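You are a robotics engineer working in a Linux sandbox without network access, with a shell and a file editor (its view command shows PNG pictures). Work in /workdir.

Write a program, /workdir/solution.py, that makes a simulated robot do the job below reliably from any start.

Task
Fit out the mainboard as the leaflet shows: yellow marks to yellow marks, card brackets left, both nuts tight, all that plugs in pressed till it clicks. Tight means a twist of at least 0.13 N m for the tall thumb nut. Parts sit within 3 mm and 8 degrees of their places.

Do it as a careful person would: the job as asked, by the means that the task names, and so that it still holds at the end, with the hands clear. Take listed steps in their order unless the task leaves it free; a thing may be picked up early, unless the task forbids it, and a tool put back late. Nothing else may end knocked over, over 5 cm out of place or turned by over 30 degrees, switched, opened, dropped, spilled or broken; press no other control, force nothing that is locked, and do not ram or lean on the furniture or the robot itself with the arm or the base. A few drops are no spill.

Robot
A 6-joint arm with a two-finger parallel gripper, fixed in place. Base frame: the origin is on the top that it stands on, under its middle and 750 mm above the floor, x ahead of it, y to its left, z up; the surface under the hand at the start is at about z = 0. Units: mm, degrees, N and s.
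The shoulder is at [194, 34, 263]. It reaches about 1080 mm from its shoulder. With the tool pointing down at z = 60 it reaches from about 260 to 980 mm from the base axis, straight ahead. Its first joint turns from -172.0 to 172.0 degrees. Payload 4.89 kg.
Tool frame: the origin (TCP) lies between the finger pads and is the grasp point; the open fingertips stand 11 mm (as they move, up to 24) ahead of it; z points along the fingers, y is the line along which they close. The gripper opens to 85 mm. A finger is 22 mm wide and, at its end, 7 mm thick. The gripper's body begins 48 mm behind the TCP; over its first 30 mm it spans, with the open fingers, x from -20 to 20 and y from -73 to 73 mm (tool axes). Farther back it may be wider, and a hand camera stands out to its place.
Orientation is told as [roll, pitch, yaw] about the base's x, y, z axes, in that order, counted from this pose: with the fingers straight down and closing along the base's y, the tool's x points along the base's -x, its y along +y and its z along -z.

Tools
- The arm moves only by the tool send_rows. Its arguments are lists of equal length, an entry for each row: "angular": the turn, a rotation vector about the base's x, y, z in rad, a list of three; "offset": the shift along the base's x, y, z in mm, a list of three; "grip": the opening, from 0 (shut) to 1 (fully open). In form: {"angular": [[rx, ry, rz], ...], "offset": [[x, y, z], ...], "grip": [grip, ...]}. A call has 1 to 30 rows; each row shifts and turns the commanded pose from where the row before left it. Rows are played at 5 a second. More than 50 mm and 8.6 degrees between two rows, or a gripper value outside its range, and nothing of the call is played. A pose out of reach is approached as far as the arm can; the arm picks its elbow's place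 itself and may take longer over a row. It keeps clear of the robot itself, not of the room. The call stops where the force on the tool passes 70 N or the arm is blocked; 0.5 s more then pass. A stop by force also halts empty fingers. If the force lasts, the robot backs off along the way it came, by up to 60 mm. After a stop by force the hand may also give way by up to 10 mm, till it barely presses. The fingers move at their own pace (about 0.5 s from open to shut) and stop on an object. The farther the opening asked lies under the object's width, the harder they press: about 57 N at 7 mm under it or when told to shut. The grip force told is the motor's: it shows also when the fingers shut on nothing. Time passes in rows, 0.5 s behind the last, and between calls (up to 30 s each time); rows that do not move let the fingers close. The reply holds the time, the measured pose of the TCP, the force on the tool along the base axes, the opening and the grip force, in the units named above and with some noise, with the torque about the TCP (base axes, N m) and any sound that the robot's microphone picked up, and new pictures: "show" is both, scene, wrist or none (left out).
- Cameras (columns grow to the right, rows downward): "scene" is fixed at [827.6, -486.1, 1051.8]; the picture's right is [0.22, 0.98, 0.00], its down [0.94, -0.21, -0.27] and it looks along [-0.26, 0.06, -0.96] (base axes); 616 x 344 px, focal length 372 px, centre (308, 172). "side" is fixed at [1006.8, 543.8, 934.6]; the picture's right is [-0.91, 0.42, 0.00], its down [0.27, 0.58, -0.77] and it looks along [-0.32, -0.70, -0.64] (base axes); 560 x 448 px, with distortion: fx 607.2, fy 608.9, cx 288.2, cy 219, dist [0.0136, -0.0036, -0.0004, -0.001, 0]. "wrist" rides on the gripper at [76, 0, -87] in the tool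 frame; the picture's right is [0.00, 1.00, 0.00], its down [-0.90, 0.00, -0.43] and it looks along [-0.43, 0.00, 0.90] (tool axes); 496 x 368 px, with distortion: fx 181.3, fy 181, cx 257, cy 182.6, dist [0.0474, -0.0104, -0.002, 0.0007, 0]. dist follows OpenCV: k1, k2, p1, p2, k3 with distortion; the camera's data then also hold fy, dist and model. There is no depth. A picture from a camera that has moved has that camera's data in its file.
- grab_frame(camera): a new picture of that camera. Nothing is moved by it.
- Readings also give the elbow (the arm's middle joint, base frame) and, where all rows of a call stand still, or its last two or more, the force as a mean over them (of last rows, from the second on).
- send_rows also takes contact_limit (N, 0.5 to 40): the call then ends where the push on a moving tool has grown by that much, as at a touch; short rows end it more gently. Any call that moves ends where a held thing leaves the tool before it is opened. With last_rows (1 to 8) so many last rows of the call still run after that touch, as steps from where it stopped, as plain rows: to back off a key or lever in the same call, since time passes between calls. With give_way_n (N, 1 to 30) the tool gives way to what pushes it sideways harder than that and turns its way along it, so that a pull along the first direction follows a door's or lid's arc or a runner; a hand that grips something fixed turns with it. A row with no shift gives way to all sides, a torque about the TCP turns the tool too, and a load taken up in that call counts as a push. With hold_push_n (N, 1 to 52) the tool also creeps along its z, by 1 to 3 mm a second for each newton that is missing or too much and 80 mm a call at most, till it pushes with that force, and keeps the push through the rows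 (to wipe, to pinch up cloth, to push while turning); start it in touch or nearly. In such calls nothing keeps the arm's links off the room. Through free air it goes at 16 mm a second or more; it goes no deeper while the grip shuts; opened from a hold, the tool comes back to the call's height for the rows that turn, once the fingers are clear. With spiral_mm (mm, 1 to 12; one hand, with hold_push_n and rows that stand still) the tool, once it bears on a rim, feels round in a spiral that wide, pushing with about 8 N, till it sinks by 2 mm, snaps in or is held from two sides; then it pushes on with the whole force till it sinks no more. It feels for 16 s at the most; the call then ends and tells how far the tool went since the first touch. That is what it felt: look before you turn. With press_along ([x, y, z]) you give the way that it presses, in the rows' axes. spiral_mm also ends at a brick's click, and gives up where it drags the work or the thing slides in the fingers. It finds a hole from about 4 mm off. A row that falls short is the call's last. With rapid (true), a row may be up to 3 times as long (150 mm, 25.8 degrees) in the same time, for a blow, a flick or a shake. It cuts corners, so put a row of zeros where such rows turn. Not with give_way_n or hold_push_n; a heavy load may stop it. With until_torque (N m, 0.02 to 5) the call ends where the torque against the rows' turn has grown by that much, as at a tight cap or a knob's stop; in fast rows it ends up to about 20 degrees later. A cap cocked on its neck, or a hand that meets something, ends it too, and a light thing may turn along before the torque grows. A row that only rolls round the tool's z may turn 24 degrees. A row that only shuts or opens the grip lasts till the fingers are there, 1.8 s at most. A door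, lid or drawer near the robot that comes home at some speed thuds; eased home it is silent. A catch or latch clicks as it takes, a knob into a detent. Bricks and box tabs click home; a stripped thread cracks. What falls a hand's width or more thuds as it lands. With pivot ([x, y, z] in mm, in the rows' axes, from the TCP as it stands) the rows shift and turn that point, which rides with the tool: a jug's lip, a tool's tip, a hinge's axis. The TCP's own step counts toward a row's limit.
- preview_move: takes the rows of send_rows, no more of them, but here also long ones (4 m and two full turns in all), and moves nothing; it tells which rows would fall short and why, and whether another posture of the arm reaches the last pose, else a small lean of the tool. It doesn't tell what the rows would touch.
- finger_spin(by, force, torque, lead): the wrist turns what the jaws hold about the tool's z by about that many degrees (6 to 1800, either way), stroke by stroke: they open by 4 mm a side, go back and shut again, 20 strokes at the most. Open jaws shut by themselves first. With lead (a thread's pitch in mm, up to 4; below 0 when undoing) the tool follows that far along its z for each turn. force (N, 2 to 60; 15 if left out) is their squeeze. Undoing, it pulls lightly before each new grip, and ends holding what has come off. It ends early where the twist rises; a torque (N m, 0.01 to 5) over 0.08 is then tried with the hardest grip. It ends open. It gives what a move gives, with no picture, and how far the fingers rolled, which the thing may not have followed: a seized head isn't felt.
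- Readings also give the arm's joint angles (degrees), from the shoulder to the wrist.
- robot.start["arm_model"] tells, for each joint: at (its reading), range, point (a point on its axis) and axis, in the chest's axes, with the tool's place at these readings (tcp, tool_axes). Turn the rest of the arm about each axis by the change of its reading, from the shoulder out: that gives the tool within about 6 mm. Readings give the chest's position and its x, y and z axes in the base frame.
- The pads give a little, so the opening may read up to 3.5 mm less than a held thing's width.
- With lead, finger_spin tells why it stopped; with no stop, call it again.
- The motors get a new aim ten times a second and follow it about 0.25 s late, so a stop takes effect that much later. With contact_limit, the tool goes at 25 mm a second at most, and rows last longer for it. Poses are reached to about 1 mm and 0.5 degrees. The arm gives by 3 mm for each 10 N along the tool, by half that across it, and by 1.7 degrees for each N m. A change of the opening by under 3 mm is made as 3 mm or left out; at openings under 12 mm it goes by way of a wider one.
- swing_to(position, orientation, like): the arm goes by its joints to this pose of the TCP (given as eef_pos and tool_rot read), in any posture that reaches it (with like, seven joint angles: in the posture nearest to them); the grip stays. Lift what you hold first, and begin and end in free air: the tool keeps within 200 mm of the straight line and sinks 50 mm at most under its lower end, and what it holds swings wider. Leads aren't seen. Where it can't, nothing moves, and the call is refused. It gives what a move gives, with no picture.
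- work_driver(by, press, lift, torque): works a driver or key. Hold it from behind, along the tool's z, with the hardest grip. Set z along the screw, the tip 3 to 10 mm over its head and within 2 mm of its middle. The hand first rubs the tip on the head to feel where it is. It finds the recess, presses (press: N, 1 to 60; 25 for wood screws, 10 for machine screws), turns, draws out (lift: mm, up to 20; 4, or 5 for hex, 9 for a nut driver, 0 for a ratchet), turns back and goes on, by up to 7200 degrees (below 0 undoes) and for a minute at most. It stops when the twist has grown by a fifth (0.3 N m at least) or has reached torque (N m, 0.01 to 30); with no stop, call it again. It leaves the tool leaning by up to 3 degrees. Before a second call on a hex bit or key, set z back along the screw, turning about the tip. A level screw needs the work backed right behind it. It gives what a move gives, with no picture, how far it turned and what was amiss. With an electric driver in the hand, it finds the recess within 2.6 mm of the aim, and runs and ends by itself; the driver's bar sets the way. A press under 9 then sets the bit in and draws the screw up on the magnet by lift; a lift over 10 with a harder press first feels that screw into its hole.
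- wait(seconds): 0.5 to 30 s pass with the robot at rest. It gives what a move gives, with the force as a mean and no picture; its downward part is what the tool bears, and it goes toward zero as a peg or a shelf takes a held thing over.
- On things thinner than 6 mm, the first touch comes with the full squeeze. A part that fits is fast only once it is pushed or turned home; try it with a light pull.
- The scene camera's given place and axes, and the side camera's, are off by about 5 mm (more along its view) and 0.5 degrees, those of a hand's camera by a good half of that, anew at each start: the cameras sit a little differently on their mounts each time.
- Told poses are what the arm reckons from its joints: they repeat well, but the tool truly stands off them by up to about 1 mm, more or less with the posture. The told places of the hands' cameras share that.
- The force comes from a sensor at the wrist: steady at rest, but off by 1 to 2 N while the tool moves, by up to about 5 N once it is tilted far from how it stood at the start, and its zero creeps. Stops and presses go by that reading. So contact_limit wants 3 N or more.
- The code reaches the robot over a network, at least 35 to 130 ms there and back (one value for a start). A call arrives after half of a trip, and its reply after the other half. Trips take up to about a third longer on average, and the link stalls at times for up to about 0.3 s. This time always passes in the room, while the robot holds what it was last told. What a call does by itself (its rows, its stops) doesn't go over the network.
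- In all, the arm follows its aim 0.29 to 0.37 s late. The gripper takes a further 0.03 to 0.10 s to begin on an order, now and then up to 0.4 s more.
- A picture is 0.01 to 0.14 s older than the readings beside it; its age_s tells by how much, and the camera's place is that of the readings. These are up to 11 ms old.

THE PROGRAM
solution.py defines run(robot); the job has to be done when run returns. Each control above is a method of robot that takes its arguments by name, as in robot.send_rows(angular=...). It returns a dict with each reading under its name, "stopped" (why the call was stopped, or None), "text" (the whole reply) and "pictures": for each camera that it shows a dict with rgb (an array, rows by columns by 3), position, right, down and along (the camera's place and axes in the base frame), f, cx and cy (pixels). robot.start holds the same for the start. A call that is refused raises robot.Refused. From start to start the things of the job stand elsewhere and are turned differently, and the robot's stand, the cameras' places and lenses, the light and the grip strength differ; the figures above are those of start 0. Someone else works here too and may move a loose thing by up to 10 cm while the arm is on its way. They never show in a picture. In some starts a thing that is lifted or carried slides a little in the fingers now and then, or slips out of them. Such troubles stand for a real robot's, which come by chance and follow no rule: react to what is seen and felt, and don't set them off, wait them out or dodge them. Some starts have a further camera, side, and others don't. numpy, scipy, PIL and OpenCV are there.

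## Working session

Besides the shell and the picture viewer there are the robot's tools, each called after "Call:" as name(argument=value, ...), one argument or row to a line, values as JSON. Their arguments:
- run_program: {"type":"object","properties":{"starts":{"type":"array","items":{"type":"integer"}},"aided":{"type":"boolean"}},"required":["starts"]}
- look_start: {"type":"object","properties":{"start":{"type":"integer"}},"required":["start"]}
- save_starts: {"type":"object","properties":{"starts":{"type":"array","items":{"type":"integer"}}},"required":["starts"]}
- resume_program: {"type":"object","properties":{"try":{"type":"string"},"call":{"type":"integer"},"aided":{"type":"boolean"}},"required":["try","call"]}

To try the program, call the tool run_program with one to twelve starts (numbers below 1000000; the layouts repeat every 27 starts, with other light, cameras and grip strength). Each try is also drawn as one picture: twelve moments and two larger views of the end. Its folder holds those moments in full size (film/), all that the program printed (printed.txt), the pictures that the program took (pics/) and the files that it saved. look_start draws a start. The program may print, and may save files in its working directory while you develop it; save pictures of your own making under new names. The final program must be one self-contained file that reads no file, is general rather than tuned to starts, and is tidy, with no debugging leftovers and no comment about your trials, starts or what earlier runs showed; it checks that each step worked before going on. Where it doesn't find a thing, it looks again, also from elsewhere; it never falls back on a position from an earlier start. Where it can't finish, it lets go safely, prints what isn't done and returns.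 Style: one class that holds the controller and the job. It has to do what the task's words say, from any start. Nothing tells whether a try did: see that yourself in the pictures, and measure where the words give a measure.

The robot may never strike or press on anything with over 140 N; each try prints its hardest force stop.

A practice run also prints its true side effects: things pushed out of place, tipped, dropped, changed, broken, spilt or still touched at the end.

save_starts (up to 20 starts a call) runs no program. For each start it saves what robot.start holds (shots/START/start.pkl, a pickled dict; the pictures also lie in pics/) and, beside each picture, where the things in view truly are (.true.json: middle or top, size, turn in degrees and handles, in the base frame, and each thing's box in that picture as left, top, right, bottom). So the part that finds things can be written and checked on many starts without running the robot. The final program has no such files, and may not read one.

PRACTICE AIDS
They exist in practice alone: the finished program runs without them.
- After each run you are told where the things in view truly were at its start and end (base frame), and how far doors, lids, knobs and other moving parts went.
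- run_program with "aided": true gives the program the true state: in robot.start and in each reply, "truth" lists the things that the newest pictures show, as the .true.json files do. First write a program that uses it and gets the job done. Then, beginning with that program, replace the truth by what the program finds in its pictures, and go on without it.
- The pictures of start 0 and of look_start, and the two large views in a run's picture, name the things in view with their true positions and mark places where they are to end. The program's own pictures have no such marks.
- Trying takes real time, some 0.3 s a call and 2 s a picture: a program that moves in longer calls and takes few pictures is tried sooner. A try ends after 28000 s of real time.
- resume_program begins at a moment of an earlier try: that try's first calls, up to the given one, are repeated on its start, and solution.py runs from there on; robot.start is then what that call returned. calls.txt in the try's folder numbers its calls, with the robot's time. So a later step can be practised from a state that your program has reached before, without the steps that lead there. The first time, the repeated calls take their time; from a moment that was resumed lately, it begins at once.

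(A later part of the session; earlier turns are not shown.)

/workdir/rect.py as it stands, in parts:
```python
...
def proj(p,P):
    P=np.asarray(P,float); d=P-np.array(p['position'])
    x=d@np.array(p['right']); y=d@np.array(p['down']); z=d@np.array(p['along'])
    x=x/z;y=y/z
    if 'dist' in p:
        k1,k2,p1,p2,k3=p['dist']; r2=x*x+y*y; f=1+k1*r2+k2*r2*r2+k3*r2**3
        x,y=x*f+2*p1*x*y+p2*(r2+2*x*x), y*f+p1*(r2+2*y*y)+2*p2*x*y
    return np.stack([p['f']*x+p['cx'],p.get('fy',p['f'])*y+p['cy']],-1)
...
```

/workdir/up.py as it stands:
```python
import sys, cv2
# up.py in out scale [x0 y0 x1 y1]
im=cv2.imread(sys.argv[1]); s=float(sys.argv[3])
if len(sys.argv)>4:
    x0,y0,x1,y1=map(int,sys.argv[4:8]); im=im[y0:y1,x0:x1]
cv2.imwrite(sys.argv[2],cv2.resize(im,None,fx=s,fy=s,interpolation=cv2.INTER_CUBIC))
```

```bash
cd /workdir
cat > xlib.py <<'E'
import numpy as np, pickle, time, cv2
from scipy.spatial.transform import Rotation as Rot
R0=np.diag([-1.,1,-1])
def rot(yaw=0,tilt=0,roll=0):
    "tilt>0 swings the fingers toward where the camera looks"
    return Rot.from_euler('z',yaw,degrees=True).as_matrix()@Rot.from_euler('y',-tilt,degrees=True).as_matrix()@Rot.from_euler('x',roll,degrees=True).as_matrix()@R0
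class X:
    def __init__(s,robot):
        s.r=robot; s.take(robot.start); s.g=min(1,robot.start['grip_width']/85); s.log=[]
    def take(s,o):
        s.o=o; s.p=np.array(o['eef_pos'],float); s.R=Rot.from_euler('xyz',o['tool_rot'],degrees=True).as_matrix()@R0
        return o
    def rows(s,p,R,step=45,ang=8):
        d=np.array(p,float)-s.p; w=Rot.from_matrix(R@s.R.T).as_rotvec()
        n=int(max(1,np.ceil(np.linalg.norm(d)/step),np.ceil(np.degrees(np.linalg.norm(w))/ang)))
        return [list(w/n)]*n,[list(d/n)]*n
    def go(s,p,R=None,g=None,step=45,ang=8,still=0,**k):
        R=s.R if R is None else R
        if g is not None: s.g=g
        a,o=s.rows(p,R,step,ang)
        a=a+[[0,0,0]]*still;o=o+[[0,0,0]]*still
        for i in range(0,len(a),30):
            r=s.take(s.r.send_rows(angular=a[i:i+30],offset=o[i:i+30],grip=[s.g]*len(a[i:i+30]),**k))
            if r['stopped']: print('STOP',r['stopped']);break
        return r
    def snap(s,tag,cam='wrist'):
        o=s.r.grab_frame(camera=cam)
        s.log.append((tag,o)); return o
    def save(s,name='log.pkl'):
        pickle.dump(s.log,open(name,'wb'))
E
cat > solution.py <<'E'
import sys, os
sys.path.insert(0,'/workdir')
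from xlib import *
def run(robot):
    print(os.getcwd(), [a for a in dir(robot) if not a.startswith('_')])
    x=X(robot)
    t=time.time()
    r=x.go([520,-450,350],rot(0)); print(r['text']); print({k:v for k,v in r.items() if k not in('text','pictures')}, list(r.get('pictures',{})))
    r=x.go([520,-450,350],rot(-90)); print(r['text'])
    r=x.go([520,-450,350],rot(-179)); print(r['text'])
    print(time.time()-t)
    R=rot(180,35)
    n=np.array([.87,0,.49]); up=np.array([-.49,0,.87])
    r=x.go([480,-450,300],R); print(r['text'])
    for s_,ys in ((225,(-585,-450,-315)),(150,(-315,-450,-585)),(75,(-585,-450,-315))):
        for y in ys:
            c=np.array([293,y,0])+up*s_+n*150
            p=c-R@np.array([76,0,-87])
            r=x.go(p,R,g=1); print(p,r['eef_pos'],r['tool_rot'],r['joint angles'])
            o=x.snap('leaf')
    print(o['text'],list(o), o.get('truth'))
    print(time.time()-t)
    x.save()
E
python3 - <<'E'
import sys; sys.path.insert(0,'/workdir')
from xlib import *
R=rot(180,35); print(R@[-.43,0,.9], R[:,2])
n=np.array([.87,0,.49]); up=np.array([-.49,0,.87])
for s in (225,150,75): print(np.array([293,0,0])+up*s+n*150-R@np.array([76,0,-87]))
E
```

```text
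[-8.68454172e-01  1.06354962e-16 -4.90598972e-01] [-5.73576436e-01  7.02428547e-17 -8.19152044e-01]
[2.01093295e+02 1.37352350e-14 2.41575581e+02]
[2.37843295e+02 1.37352350e-14 1.76325581e+02]
[2.74593295e+02 1.37352350e-14 1.11075581e+02]
```

Call:
run_program(
  starts=[0],
  aided=true,
)

```text
start 0: the program ran to its end; ended at 26 s after 22 calls; force stops 0; side effects: none; picture: runs/004_start0/film.png
truly, at the start (base frame, mm): mainboard middle [497.0, -402.0, 28.0], turned 90.0 degrees; processor middle [610.0, -732.0, 26.0], turned 180.0 degrees; socket frame middle [611.0, -673.0, 27.0], turned 90.0 degrees; heat sink middle [701.0, -481.0, 22.0], turned -161.0 degrees; spacer middle [584.0, -240.0, 13.0], turned -38.0 degrees; spacer middle [723.0, -226.0, 13.0], turned -156.0 degrees; memory stick middle [454.0, -159.0, 32.0], turned 90.0 degrees; memory stick middle [454.0, -121.0, 32.0], turned 90.0 degrees; memory stick middle [454.0, -83.0, 32.0], turned 90.0 degrees; memory stick middle [455.0, -45.0, 32.0], turned 90.0 degrees; graphics card middle [395.0, -702.0, 52.0], turned 90.0 degrees; sound card middle [451.0, -715.0, 52.0], turned 90.0 degrees; network card middle [506.0, -735.0, 52.0], turned 90.0 degrees; beeper middle [435.0, 14.0, 14.0], turned 97.0 degrees; power switch middle [514.0, 26.0, 13.0], turned -70.0 degrees; boot stick middle [589.0, -87.0, 36.0], turned 90.0 degrees
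truly, at the end (base frame, mm): mainboard middle [497.0, -402.0, 28.0], turned 90.0 degrees; processor middle [610.0, -732.0, 26.0], turned 180.0 degrees; socket frame middle [611.0, -673.0, 27.0], turned 90.0 degrees; heat sink middle [701.0, -481.0, 22.0], turned -161.0 degrees; spacer middle [584.0, -240.0, 13.0], turned -38.0 degrees; spacer middle [723.0, -226.0, 13.0], turned -156.0 degrees; memory stick middle [454.0, -159.0, 32.0], turned 90.0 degrees; memory stick middle [454.0, -121.0, 32.0], turned 90.0 degrees; memory stick middle [454.0, -83.0, 32.0], turned 90.0 degrees; memory stick middle [455.0, -45.0, 32.0], turned 90.0 degrees; graphics card middle [395.0, -702.0, 52.0], turned 90.0 degrees; sound card middle [451.0, -715.0, 52.0], turned 90.0 degrees; network card middle [506.0, -735.0, 52.0], turned 90.0 degrees; beeper middle [435.0, 14.0, 14.0], turned 97.0 degrees; power switch middle [514.0, 26.0, 13.0], turned -70.0 degrees; boot stick middle [589.0, -87.0, 36.0], turned 90.0 degrees
58131] [274.5, -450.0, 111.2] [0.1, -35.1, -179.9] [-65.4, 28.9, 0.0, 110.6, 123.4, 121.6, 119.1]
[ 274.59329467 -315.          111.07558131] [274.6, -314.6, 110.9] [0.2, -35.1, 179.7] [-58.1, 18.7, 0.0, 126.5, 124.9, 119.2, 127.5]
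taken ['stopped', 'text', 'taken', 'truth', 'pictures'] [{'name': 'mainboard', 'centre': [497.0, -402.0, 28.0], 'size': [270.0, 270.0, 44.0], 'yaw': 90.0, 'tilt': 0, 'foot_top_z': [6.0, 50.0]}, {'name': 'processor', 'centre': [610.0, -732.0, 26.0], 'size': [38.0, 38.0, 4.0], 'yaw': 180.0, 'tilt': 0, 'foot_top_z': [24.0, 29.0]}, {'name': 'socket frame', 'centre': [611.0, -673.0, 27.0], 'size': [56.0, 56.0, 7.0], 'yaw': 90.0, 'tilt': 0, 'foot_top_z': [24.0, 31.0]}, {'name': 'heat sink', 'centre': [701.0, -481.0, 22.0], 'size': [56.0, 124.0, 32.0], 'yaw': -161.0, 'tilt': 0, 'foot_top_z': [6.0, 38.0]}, {'name': 'spacer', 'centre': [584.0, -240.0, 13.0], 'size': [14.0, 14.0, 13.0], 'yaw': -38.0, 'tilt': 0, 'foot_top_z': [6.0, 19.0]}, {'name': 'spacer', 'centre': [723.0, -226.0, 13.0], 'size': [14.0, 14.0, 13.0], 'yaw': -156.0, 'tilt': 0, 'foot_top_z': [6.0, 19.0]}, {'name': 'memory stick', 'centre': [454.0, -159.0, 32.0], 'size': [7.0, 133.0, 36.0], 'yaw': 90.0, 'tilt': 0, 'foot_top_z': [14.0, 50.0]}, {'name': 'memory stick', 'centre': [454.0, -121.0, 32.0], 'size': [7.0, 133.0, 36.0], 'yaw': 90.0, 'tilt': 0, 'foot_top_z': [14.0, 50.0]}, {'name': 'memory stick', 'centre': [454.0, -83.0, 32.0], 'size': [7.0, 133.0, 36.0], 'yaw': 90.0, 'tilt': 0, 'foot_top_z': [14.0, 50.0]}, {'name': 'memory stick', 'centre': [455.0, -45.0, 32.0], 'size': [7.0, 133.0, 36.0], 'yaw': 90.0, 'tilt': 0, 'foot_top_z': [14.0, 50.0]}, {'name': 'graphics card', 'centre': [395.0, -702.0, 52.0], 'size': [152.0, 18.0, 76.0], 'yaw': 90.0, 'tilt': 1, 'foot_top_z': [14.0, 90.0]}, {'name': 'sound card', 'centre': [451.0, -715.0, 52.0], 'size': [126.0, 18.0, 76.0], 'yaw': 90.0, 'tilt': 3, 'foot_top_z': [13.0, 90.0]}, {'name': 'network card', 'centre': [506.0, -735.0, 52.0], 'size': [87.0, 18.0, 76.0], 'yaw': 90.0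, 'tilt': 3, 'foot_top_z': [13.0, 90.0]}, {'name': 'beeper', 'centre': [435.0, 14.0, 14.0], 'size': [15.0, 15.0, 21.0], 'yaw': 97.0, 'tilt': 91, 'foot_top_z': [5.0, 22.0]}, {'name': 'power switch', 'centre': [514.0, 26.0, 13.0], 'size': [16.0, 14.0, 22.0], 'yaw': -70.0, 'tilt': 90, 'foot_top_z': [6.0, 20.0]}, {'name': 'boot stick', 'centre': [589.0, -87.0, 36.0], 'size': [18.0, 9.0, 44.0], 'yaw': 90.0, 'tilt': 0, 'foot_top_z': [14.0, 58.0]}]
31.326959371566772
```

```bash
cd /workdir; ls -R runs/004_start0 | head -70; head -c 3500 runs/004_start0/printed.txt; cat runs/004_start0/calls.txt | head -8
```

```text
runs/004_start0:
calls.txt
film
film.png
log.pkl
pics
printed.txt
solution.py

runs/004_start0/film:
00_0s.png
01_0s.png
02_5s.png
03_5s.png
04_12s.png
05_12s.png
06_19s.png
07_19s.png
08_24s.png
09_24s.png
10_26s.png
11_26s.png

runs/004_start0/pics:
000_scene.json
000_scene.png
000_side.json
000_side.png
000_wrist.json
000_wrist.png
008_wrist.json
008_wrist.png
010_wrist.json
010_wrist.png
012_wrist.json
012_wrist.png
014_wrist.json
014_wrist.png
017_wrist.json
017_wrist.png
019_wrist.json
019_wrist.png
021_wrist.json
021_wrist.png
024_wrist.json
024_wrist.png
026_wrist.json
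026_wrist.png
/workdir/runs/004_start0 ['Refused', 'start']
clock: 1.9
eef_pos: [520.2, -449.5, 349.4]
tool_rot: [0.0, 0.1, 0.0]
wrist_force: [0.3, 0.0, -0.3]
ft_torque: [0.0, 0.04, -0.01]
grip_width: 85.1
grip_force: 0.1
joint angles: [-56.3, 19.8, 0.0, 80.7, 100.4, 90.1, -56.3]
elbow: [145.9, -116.0, 663.0]
joints allow a turn about the tool's z of: [230.0, -110.0]
chest position: [0.1, -0.2, 263.1]
chest axes: [[1.0, 0.0001, 0.0], [-0.0001, 1.0, 0.0], [0.0, 0.0, 1.0]]
{'stopped': None, 'clock': 1.9, 'eef_pos': [520.2, -449.5, 349.4], 'tool_rot': [0.0, 0.1, 0.0], 'wrist_force': [0.3, 0.0, -0.3], 'ft_torque': [0.0, 0.04, -0.01], 'grip_width': 85.1, 'grip_force': 0.1, 'joint angles': [-56.3, 19.8, 0.0, 80.7, 100.4, 90.1, -56.3], 'elbow': [145.9, -116.0, 663.0], "joints allow a turn about the tool's z of": [230.0, -110.0], 'chest position': [0.1, -0.2, 263.1], 'chest axes': [[1.0, 0.0001, 0.0], [-0.0001, 1.0, 0.0], [0.0, 0.0, 1.0]], 'truth': [{'name': 'mainboard', 'centre': [497.0, -402.0, 28.0], 'size': [270.0, 270.0, 44.0], 'yaw': 90.0, 'tilt': 0, 'foot_top_z': [6.0, 50.0]}, {'name': 'processor', 'centre': [610.0, -732.0, 26.0], 'size': [38.0, 38.0, 4.0], 'yaw': 180.0, 'tilt': 0, 'foot_top_z': [24.0, 29.0]}, {'name': 'socket frame', 'centre': [611.0, -673.0, 27.0], 'size': [56.0, 56.0, 7.0], 'yaw': 90.0, 'tilt': 0, 'foot_top_z': [24.0, 31.0]}, {'name': 'heat sink', 'centre': [701.0, -481.0, 22.0], 'size': [56.0, 124.0, 32.0], 'yaw': -161.0, 'tilt': 0, 'foot_top_z': [6.0, 38.0]}, {'name': 'spacer', 'centre': [584.0, -240.0, 13.0], 'size': [14.0, 14.0, 13.0], 'yaw': -38.0, 'tilt': 0, 'foot_top_z': [6.0, 19.0]}, {'name': 'spacer', 'centre': [723.0, -226.0, 13.0], 'size': [14.0, 14.0, 13.0], 'yaw': -156.0, 'tilt': 0, 'foot_top_z': [6.0, 19.0]}, {'name': 'memory stick', 'centre':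 [454.0, -159.0, 32.0], 'size': [7.0, 133.0, 36.0], 'yaw': 90.0, 'tilt': 0, 'foot_top_z': [14.0, 50.0]}, {'name': 'memory stick', 'centre': [454.0, -121.0, 32.0], 'size': [7.0, 133.0, 36.0], 'yaw': 90.0, 'tilt': 0, 'foot_top_z': [14.0, 50.0]}, {'name': 'memory stick', 'centre': [454.0, -83.0, 32.0], 'size': [7.0, 133.0, 36.0], 'yaw': 90.0, 'tilt': 0, 'foot_top_z': [14.0, 50.0]}, {'name': 'memory stick', 'centre': [455.0, -45.0, 32.0], 'size': [7.0, 133.0, 36.0], 'yaw': 90.0, 'tilt': 0, 'foot_top_z': [14.0, 50.0]}, {'name': 'graphics card', 'centre': [395.0, -702.0, 52.0], 'size': [152.0, 18.0, 76.0], 'yaw': 90.0, 'tilt': 1, 'foot_top_z': [14.0, 90.0]}, {'name': 'sound card', 'centre': [451.0, -715.0, 52.0], 'size': [126.0, 18.0, 76.0], 'yaw': 90.0, 'tilt': 3, 'foot_top_z': [13.0, 90.0]}, {'name': 'network card', 'centre': [506.0, -735.0, 52.0], 'size': [87.0, 18.0, 76.0], 'yaw': 90.0, 'tilt': 3, 'foot_top_z': [13.0, 90.0]}, {'name': 'beeper', 'centre': [435.0, 14.0, 14.0], 'size': [15.0, 15.0, 21.0], 'yaw': 97.0, 'tilt': 91, 'foot_top_z': [5.0, 22.0]}, {'name': 'power switch', 'centre': [514.0, 26.0, 13.0], 'size': [16.0, 14.0, 22.0], 'yaw': -70.0, 'tilt': 90, 'foot_top_z': [6.0, 20.0]}, {'name': 'boot stick', 'centre': [589.0, -87.0, 36.0], 'size': [18.0, 9.0, 44.0], 'yaw': 90.0, 'tilt': 0, 'foot_top_z': [14.0, 58.0]}]} []
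clock: 5.0
eef_pos: [519.9, -450.0, 351.2]
tool_rot: [-0.1, -0.1, -90.1]
wrist_force: [0.4, -0.3, -0.4]
ft_torque: [0.04, 0.06, 0.01]
grip_width: 85.1
grip_force: 0.2
joint angles: [-56.4, 19.7, 0.0, 80.5, 100.2, 90.1, 33.7]
elbow: [145.0, -116.1, 663.0]
joints allow a turn about the tool's z of: [140.0, -200.0]
chest position: [0.1, -0.2, 263.1]
chest axes: [1 1.9 s send_rows
2 5.0 s send_rows
3 8.2 s send_rows
4 9.9 s send_rows
5 12.2 s send_rows
6 12.3 s grab_frame
7 13.7 s send_rows
8 13.8 s grab_frame
```

```bash
cd /workdir; python3 - <<'E'
from rect import *
L=pickle.load(open('runs/004_start0/log.pkl','rb'))
n=np.array([.87,0,.49]); up=np.array([-.49,0,.87])
res=0.22
S,Y=np.meshgrid(np.arange(300,-5,-res),np.arange(-668,-232,res),indexing='ij')
P=np.array([293,0,0])+S[...,None]*up+Y[...,None]*np.array([0,1,0])
best=np.full(S.shape,1e9);out=np.zeros(S.shape+(3,),np.uint8)
for t,o in L:
    p=o['pictures']['wrist']; uv=proj(p,P).astype(np.float32)
    im=cv2.remap(p['rgb'],uv[...,0]-.5,uv[...,1]-.5,cv2.INTER_LANCZOS4)
    c=np.hypot(uv[...,0]-257,(uv[...,1]-150)*1.0); c[uv[...,1]>208]+=100
    m=c<best; out[m]=im[m]; best[m]=c[m]
cv2.imwrite('v/leaf.png',out[...,::-1])
E
```

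```text
(no output)
```

View /workdir/v/leaf.png

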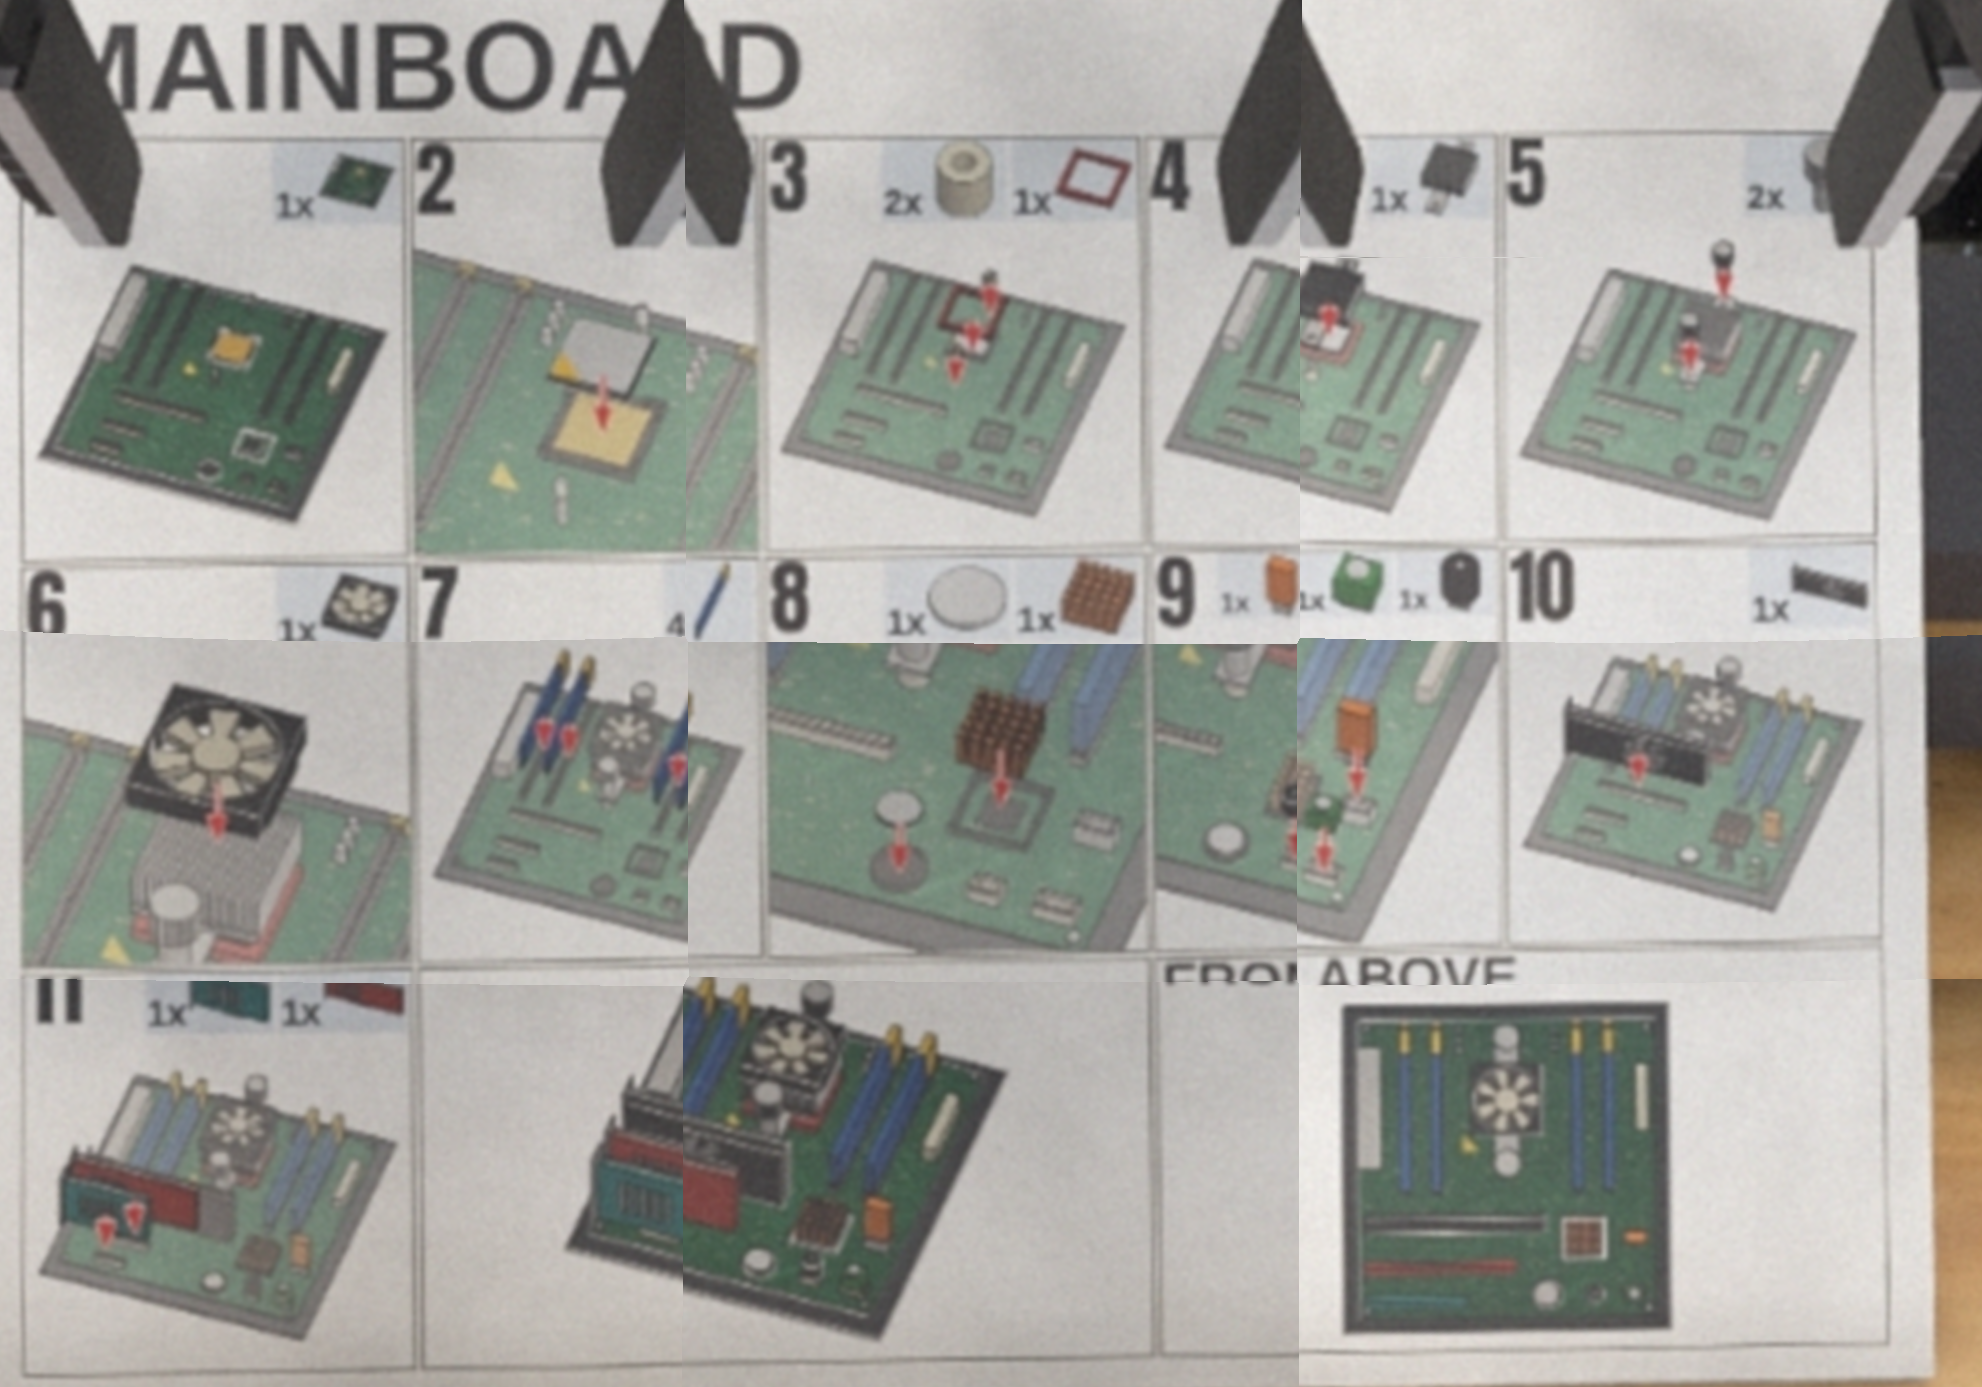

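```bash
cd /workdir
python3 - <<'E'
from rect import *
ims=[]
for s in range(40):
    d=pickle.load(open(f'shots/{s}/start.pkl','rb'))
    im=d['pictures']['wrist']['rgb']
    c=cv2.resize(im[200:320,110:210],None,fx=2,fy=2,interpolation=cv2.INTER_NEAREST)
    g=im[330:360,220:290].astype(float); nz=(g-cv2.GaussianBlur(g,(0,0),2)).std()
    ims.append(cv2.putText(c,f'{s} {nz:.1f}',(5,20),0,.7,(255,0,0),2))
cv2.imwrite('v/a.png',np.vstack([np.hstack(ims[i:i+8]) for i in range(0,40,8)])[...,::-1])
E
```

```text
(no output)
```

View /workdir/v/a.png

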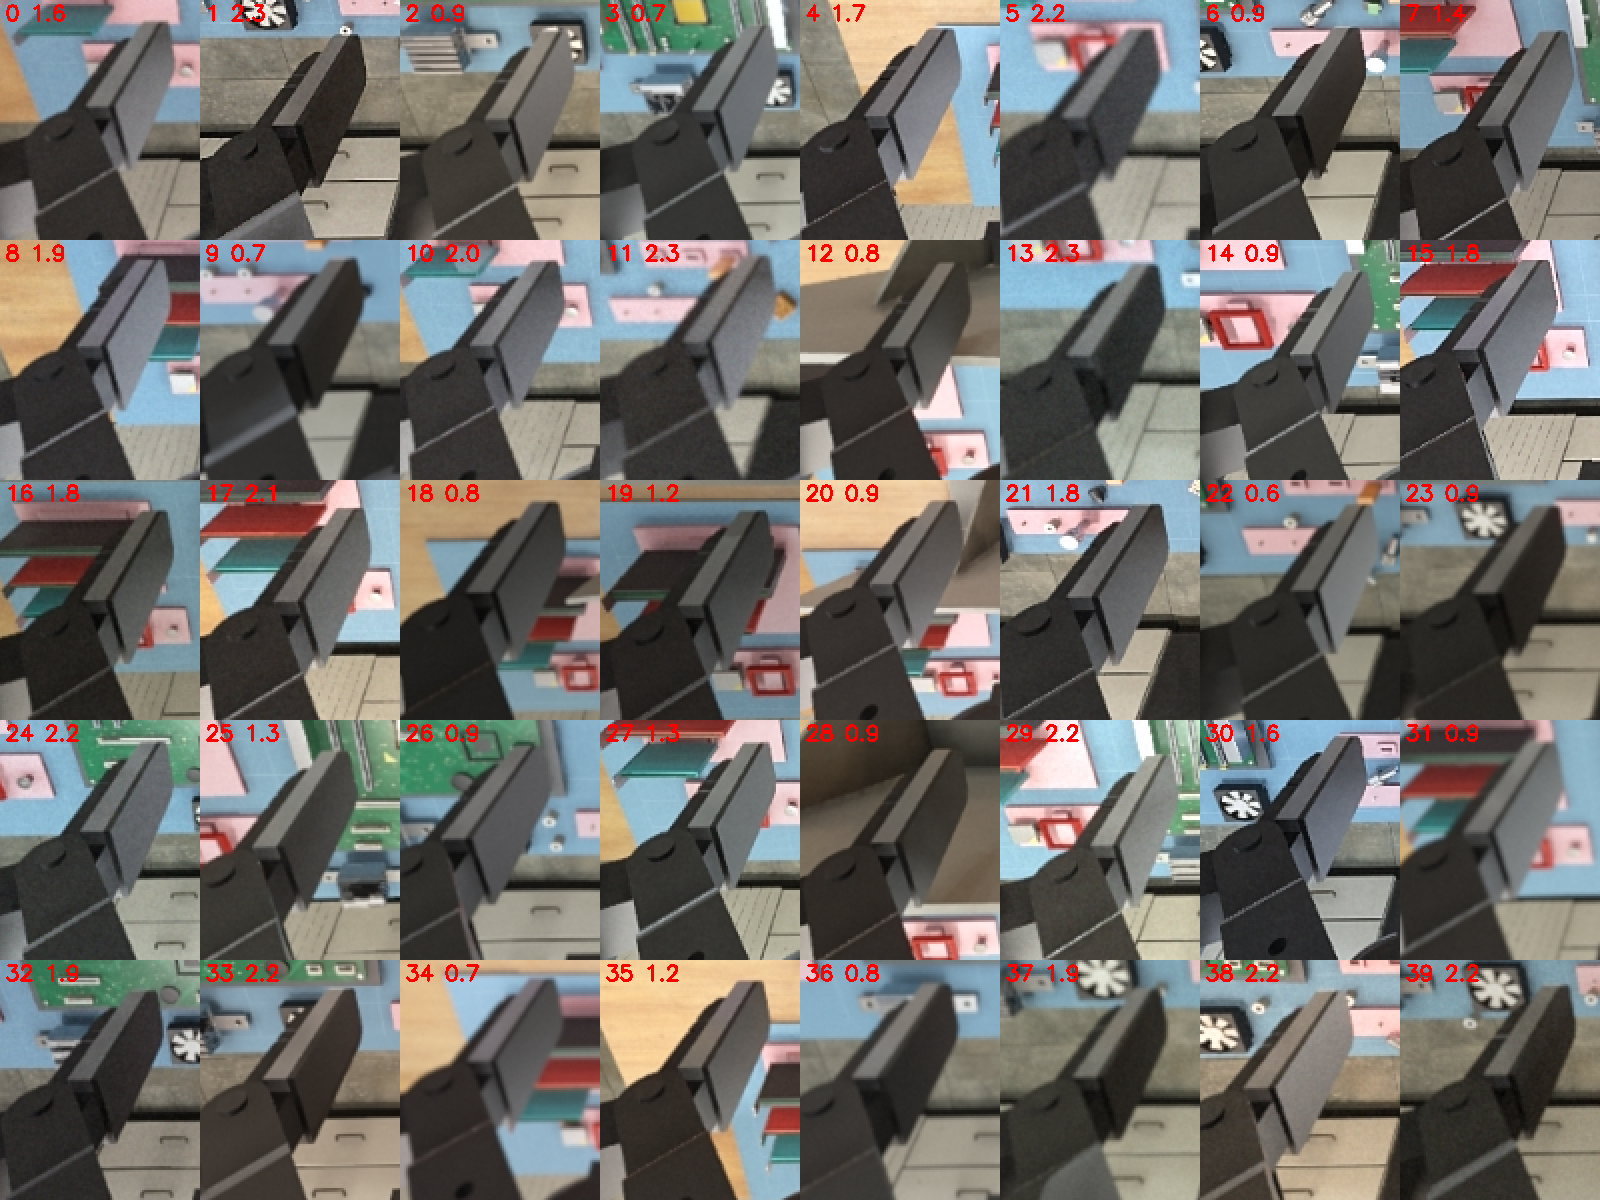

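```bash
cd /workdir; cat >> xlib.py <<'E'
CAM=np.array([76,0,-87.])
def view(t,yaw,z,lean=0,tilt=0):
    "TCP pose at height z whose camera sees t at `lean` degrees from the vertical"
    R=rot(yaw,tilt); c=R@CAM; h=z+c[2]-t[2]
    f=np.array([np.cos(np.radians(yaw)),np.sin(np.radians(yaw)),0])
    cam=np.array([t[0],t[1],z+c[2]])-f*h*np.tan(np.radians(lean))
    return cam-c,R
def hop(x,p,R,zs):
    if np.linalg.norm(np.array(p[:2])-x.p[:2])>3 or np.abs(R-x.R).max()>.05:
        if x.p[2]<zs-3: x.go([x.p[0],x.p[1],zs])
        x.go([p[0],p[1],zs],R)
    return x.go(p,R,still=2)
def turn(x,yaw):
    cur=np.degrees(np.arctan2(-x.R[1,0],-x.R[0,0])); 
    if cur>120: cur-=360
    n=int(abs(yaw-cur)//100)
    for i in range(n): x.go(x.p,rot(cur+(yaw-cur)*(i+1)/(n+1)))
E
cat > solution.py <<'E'
import sys, os
sys.path.insert(0,'/workdir')
from xlib import *
def run(robot):
    x=X(robot)
    x.go([560,-300,300],rot(0),g=1)
    for yaw in (90,0,-90,-180):
        x.go([560,-400,200]); turn(x,yaw)
        hop(x,*view([546,-400,16],yaw,150,10),150); x.snap(('boardhi',yaw))
        for t in ([490,-460],[490,-340],[610,-340],[610,-460]):
            hop(x,*view(t+[16],yaw,70,12),70); x.snap(('board',yaw))
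        for name,t,z,zs in (('sink',[731,-490,20],60,70),('cpu',[661,-690,25],52 if yaw!=-180 else 115,125),('cell',[661,-607,25],52 if yaw!=-180 else 115,125),
                   ('cards',[500,-715,50],115,125),('fan',[731,-350,15],60,125),('nuts',[700,-170,15],75,75),('switch',[655,-130,14],75,75),('cooler',[605,65,10],35,80),('ram',[500,-100,30],72,80),('beeper',[390,-98,10],68,80)):
            hop(x,*view(t,yaw,z,15),zs); x.snap((name,yaw))
        x.go([x.p[0],x.p[1],200])
    x.save()
E
```

```text
(no output)
```

Call:
run_program(
  starts=[6],
)

```text
start 6: the program ran to its end; ended at 235 s after 221 calls; force stops 0; side effects: none; picture: runs/005_start6/film.png
truly, at the start (base frame, mm): mainboard middle [546.0, -400.0, 28.0], turned 90.0 degrees; processor middle [661.0, -729.0, 26.0], turned -180.0 degrees; socket frame middle [661.0, -670.0, 27.0], turned 90.0 degrees; heat sink middle [731.0, -490.0, 22.0], turned -180.0 degrees; spacer middle [392.0, -191.0, 13.0], turned 153.0 degrees; spacer middle [646.0, -231.0, 13.0], turned -70.0 degrees; memory stick middle [501.0, -157.0, 32.0], turned 90.0 degrees; memory stick middle [501.0, -119.0, 32.0], turned 90.0 degrees; memory stick middle [501.0, -81.0, 32.0], turned 90.0 degrees; memory stick middle [501.0, -43.0, 32.0], turned 90.0 degrees; graphics card middle [446.0, -701.0, 52.0], turned 90.0 degrees; sound card middle [502.0, -713.0, 52.0], turned 90.0 degrees; network card middle [557.0, -733.0, 52.0], turned 90.0 degrees; beeper middle [390.0, -98.0, 13.0], turned 138.0 degrees; power switch middle [671.0, -128.0, 13.0], turned 173.0 degrees; boot stick middle [636.0, -85.0, 36.0], turned 90.0 degrees
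truly, at the end (base frame, mm): mainboard middle [546.0, -400.0, 28.0], turned 90.0 degrees; processor middle [661.0, -729.0, 26.0], turned -180.0 degrees; socket frame middle [661.0, -670.0, 27.0], turned 90.0 degrees; heat sink middle [731.0, -490.0, 22.0], turned -180.0 degrees; spacer middle [392.0, -191.0, 13.0], turned 153.0 degrees; spacer middle [646.0, -231.0, 13.0], turned -70.0 degrees; memory stick middle [501.0, -157.0, 32.0], turned 90.0 degrees; memory stick middle [501.0, -119.0, 32.0], turned 90.0 degrees; memory stick middle [501.0, -81.0, 32.0], turned 90.0 degrees; memory stick middle [501.0, -43.0, 32.0], turned 90.0 degrees; graphics card middle [446.0, -701.0, 52.0], turned 90.0 degrees; sound card middle [502.0, -713.0, 52.0], turned 90.0 degrees; network card middle [557.0, -733.0, 52.0], turned 90.0 degrees; beeper middle [390.0, -98.0, 13.0], turned 138.0 degrees; power switch middle [671.0, -128.0, 13.0], turned 173.0 degrees; boot stick middle [636.0, -85.0, 36.0], turned 90.0 degrees
```

```bash
cd /workdir; cat > sheet.py <<'E'
from rect import *
def crop(p,t,half,size=480):
    uv=proj(p,t); d=(np.array(t)-p['position'])@p['along']; h=half*p['f']/d
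    s=size/(2*h); M=np.array([[s,0,size/2-s*uv[0]],[0,s,size/2-s*uv[1]]])
    return cv2.warpAffine(p['rgb'],M,(size,size),flags=cv2.INTER_LANCZOS4)
def grid(ims,n,name):
    ims=list(ims)
    while len(ims)%n: ims.append(ims[0]*0)
    cv2.imwrite(name,np.vstack([np.hstack(ims[i:i+n]) for i in range(0,len(ims),n)])[...,::-1])
E
python3 - <<'E'
from sheet import *
L=pickle.load(open('runs/005_start6/log.pkl','rb'))
g=lambda n:[o['pictures']['wrist'] for t,o in L if t[0]==n]
B=g('board')
cv2.imwrite('v/a.png',cv2.resize(B[6]['rgb'][:260,60:440],None,fx=4.5,fy=4.5,interpolation=cv2.INTER_LANCZOS4)[...,::-1])
grid([crop(p,[731,-490,22],70) for p in g('sink')]+[crop(p,[731,-350,15],45) for p in g('fan')]+[crop(p,[661,-695,25],65) for p in g('cpu')],4,'v/b.png')
grid([crop(p,[726,-120,25],40) for p in g('nuts')]+[crop(p,[675,-195,15],35) for p in g('nuts')]+[crop(p,[660,-125,15],45) for p in g('switch')]+[crop(p,[605,65,12],25) for p in g('cooler')],4,'v/c.png')
E
```

```text
(no output)
```

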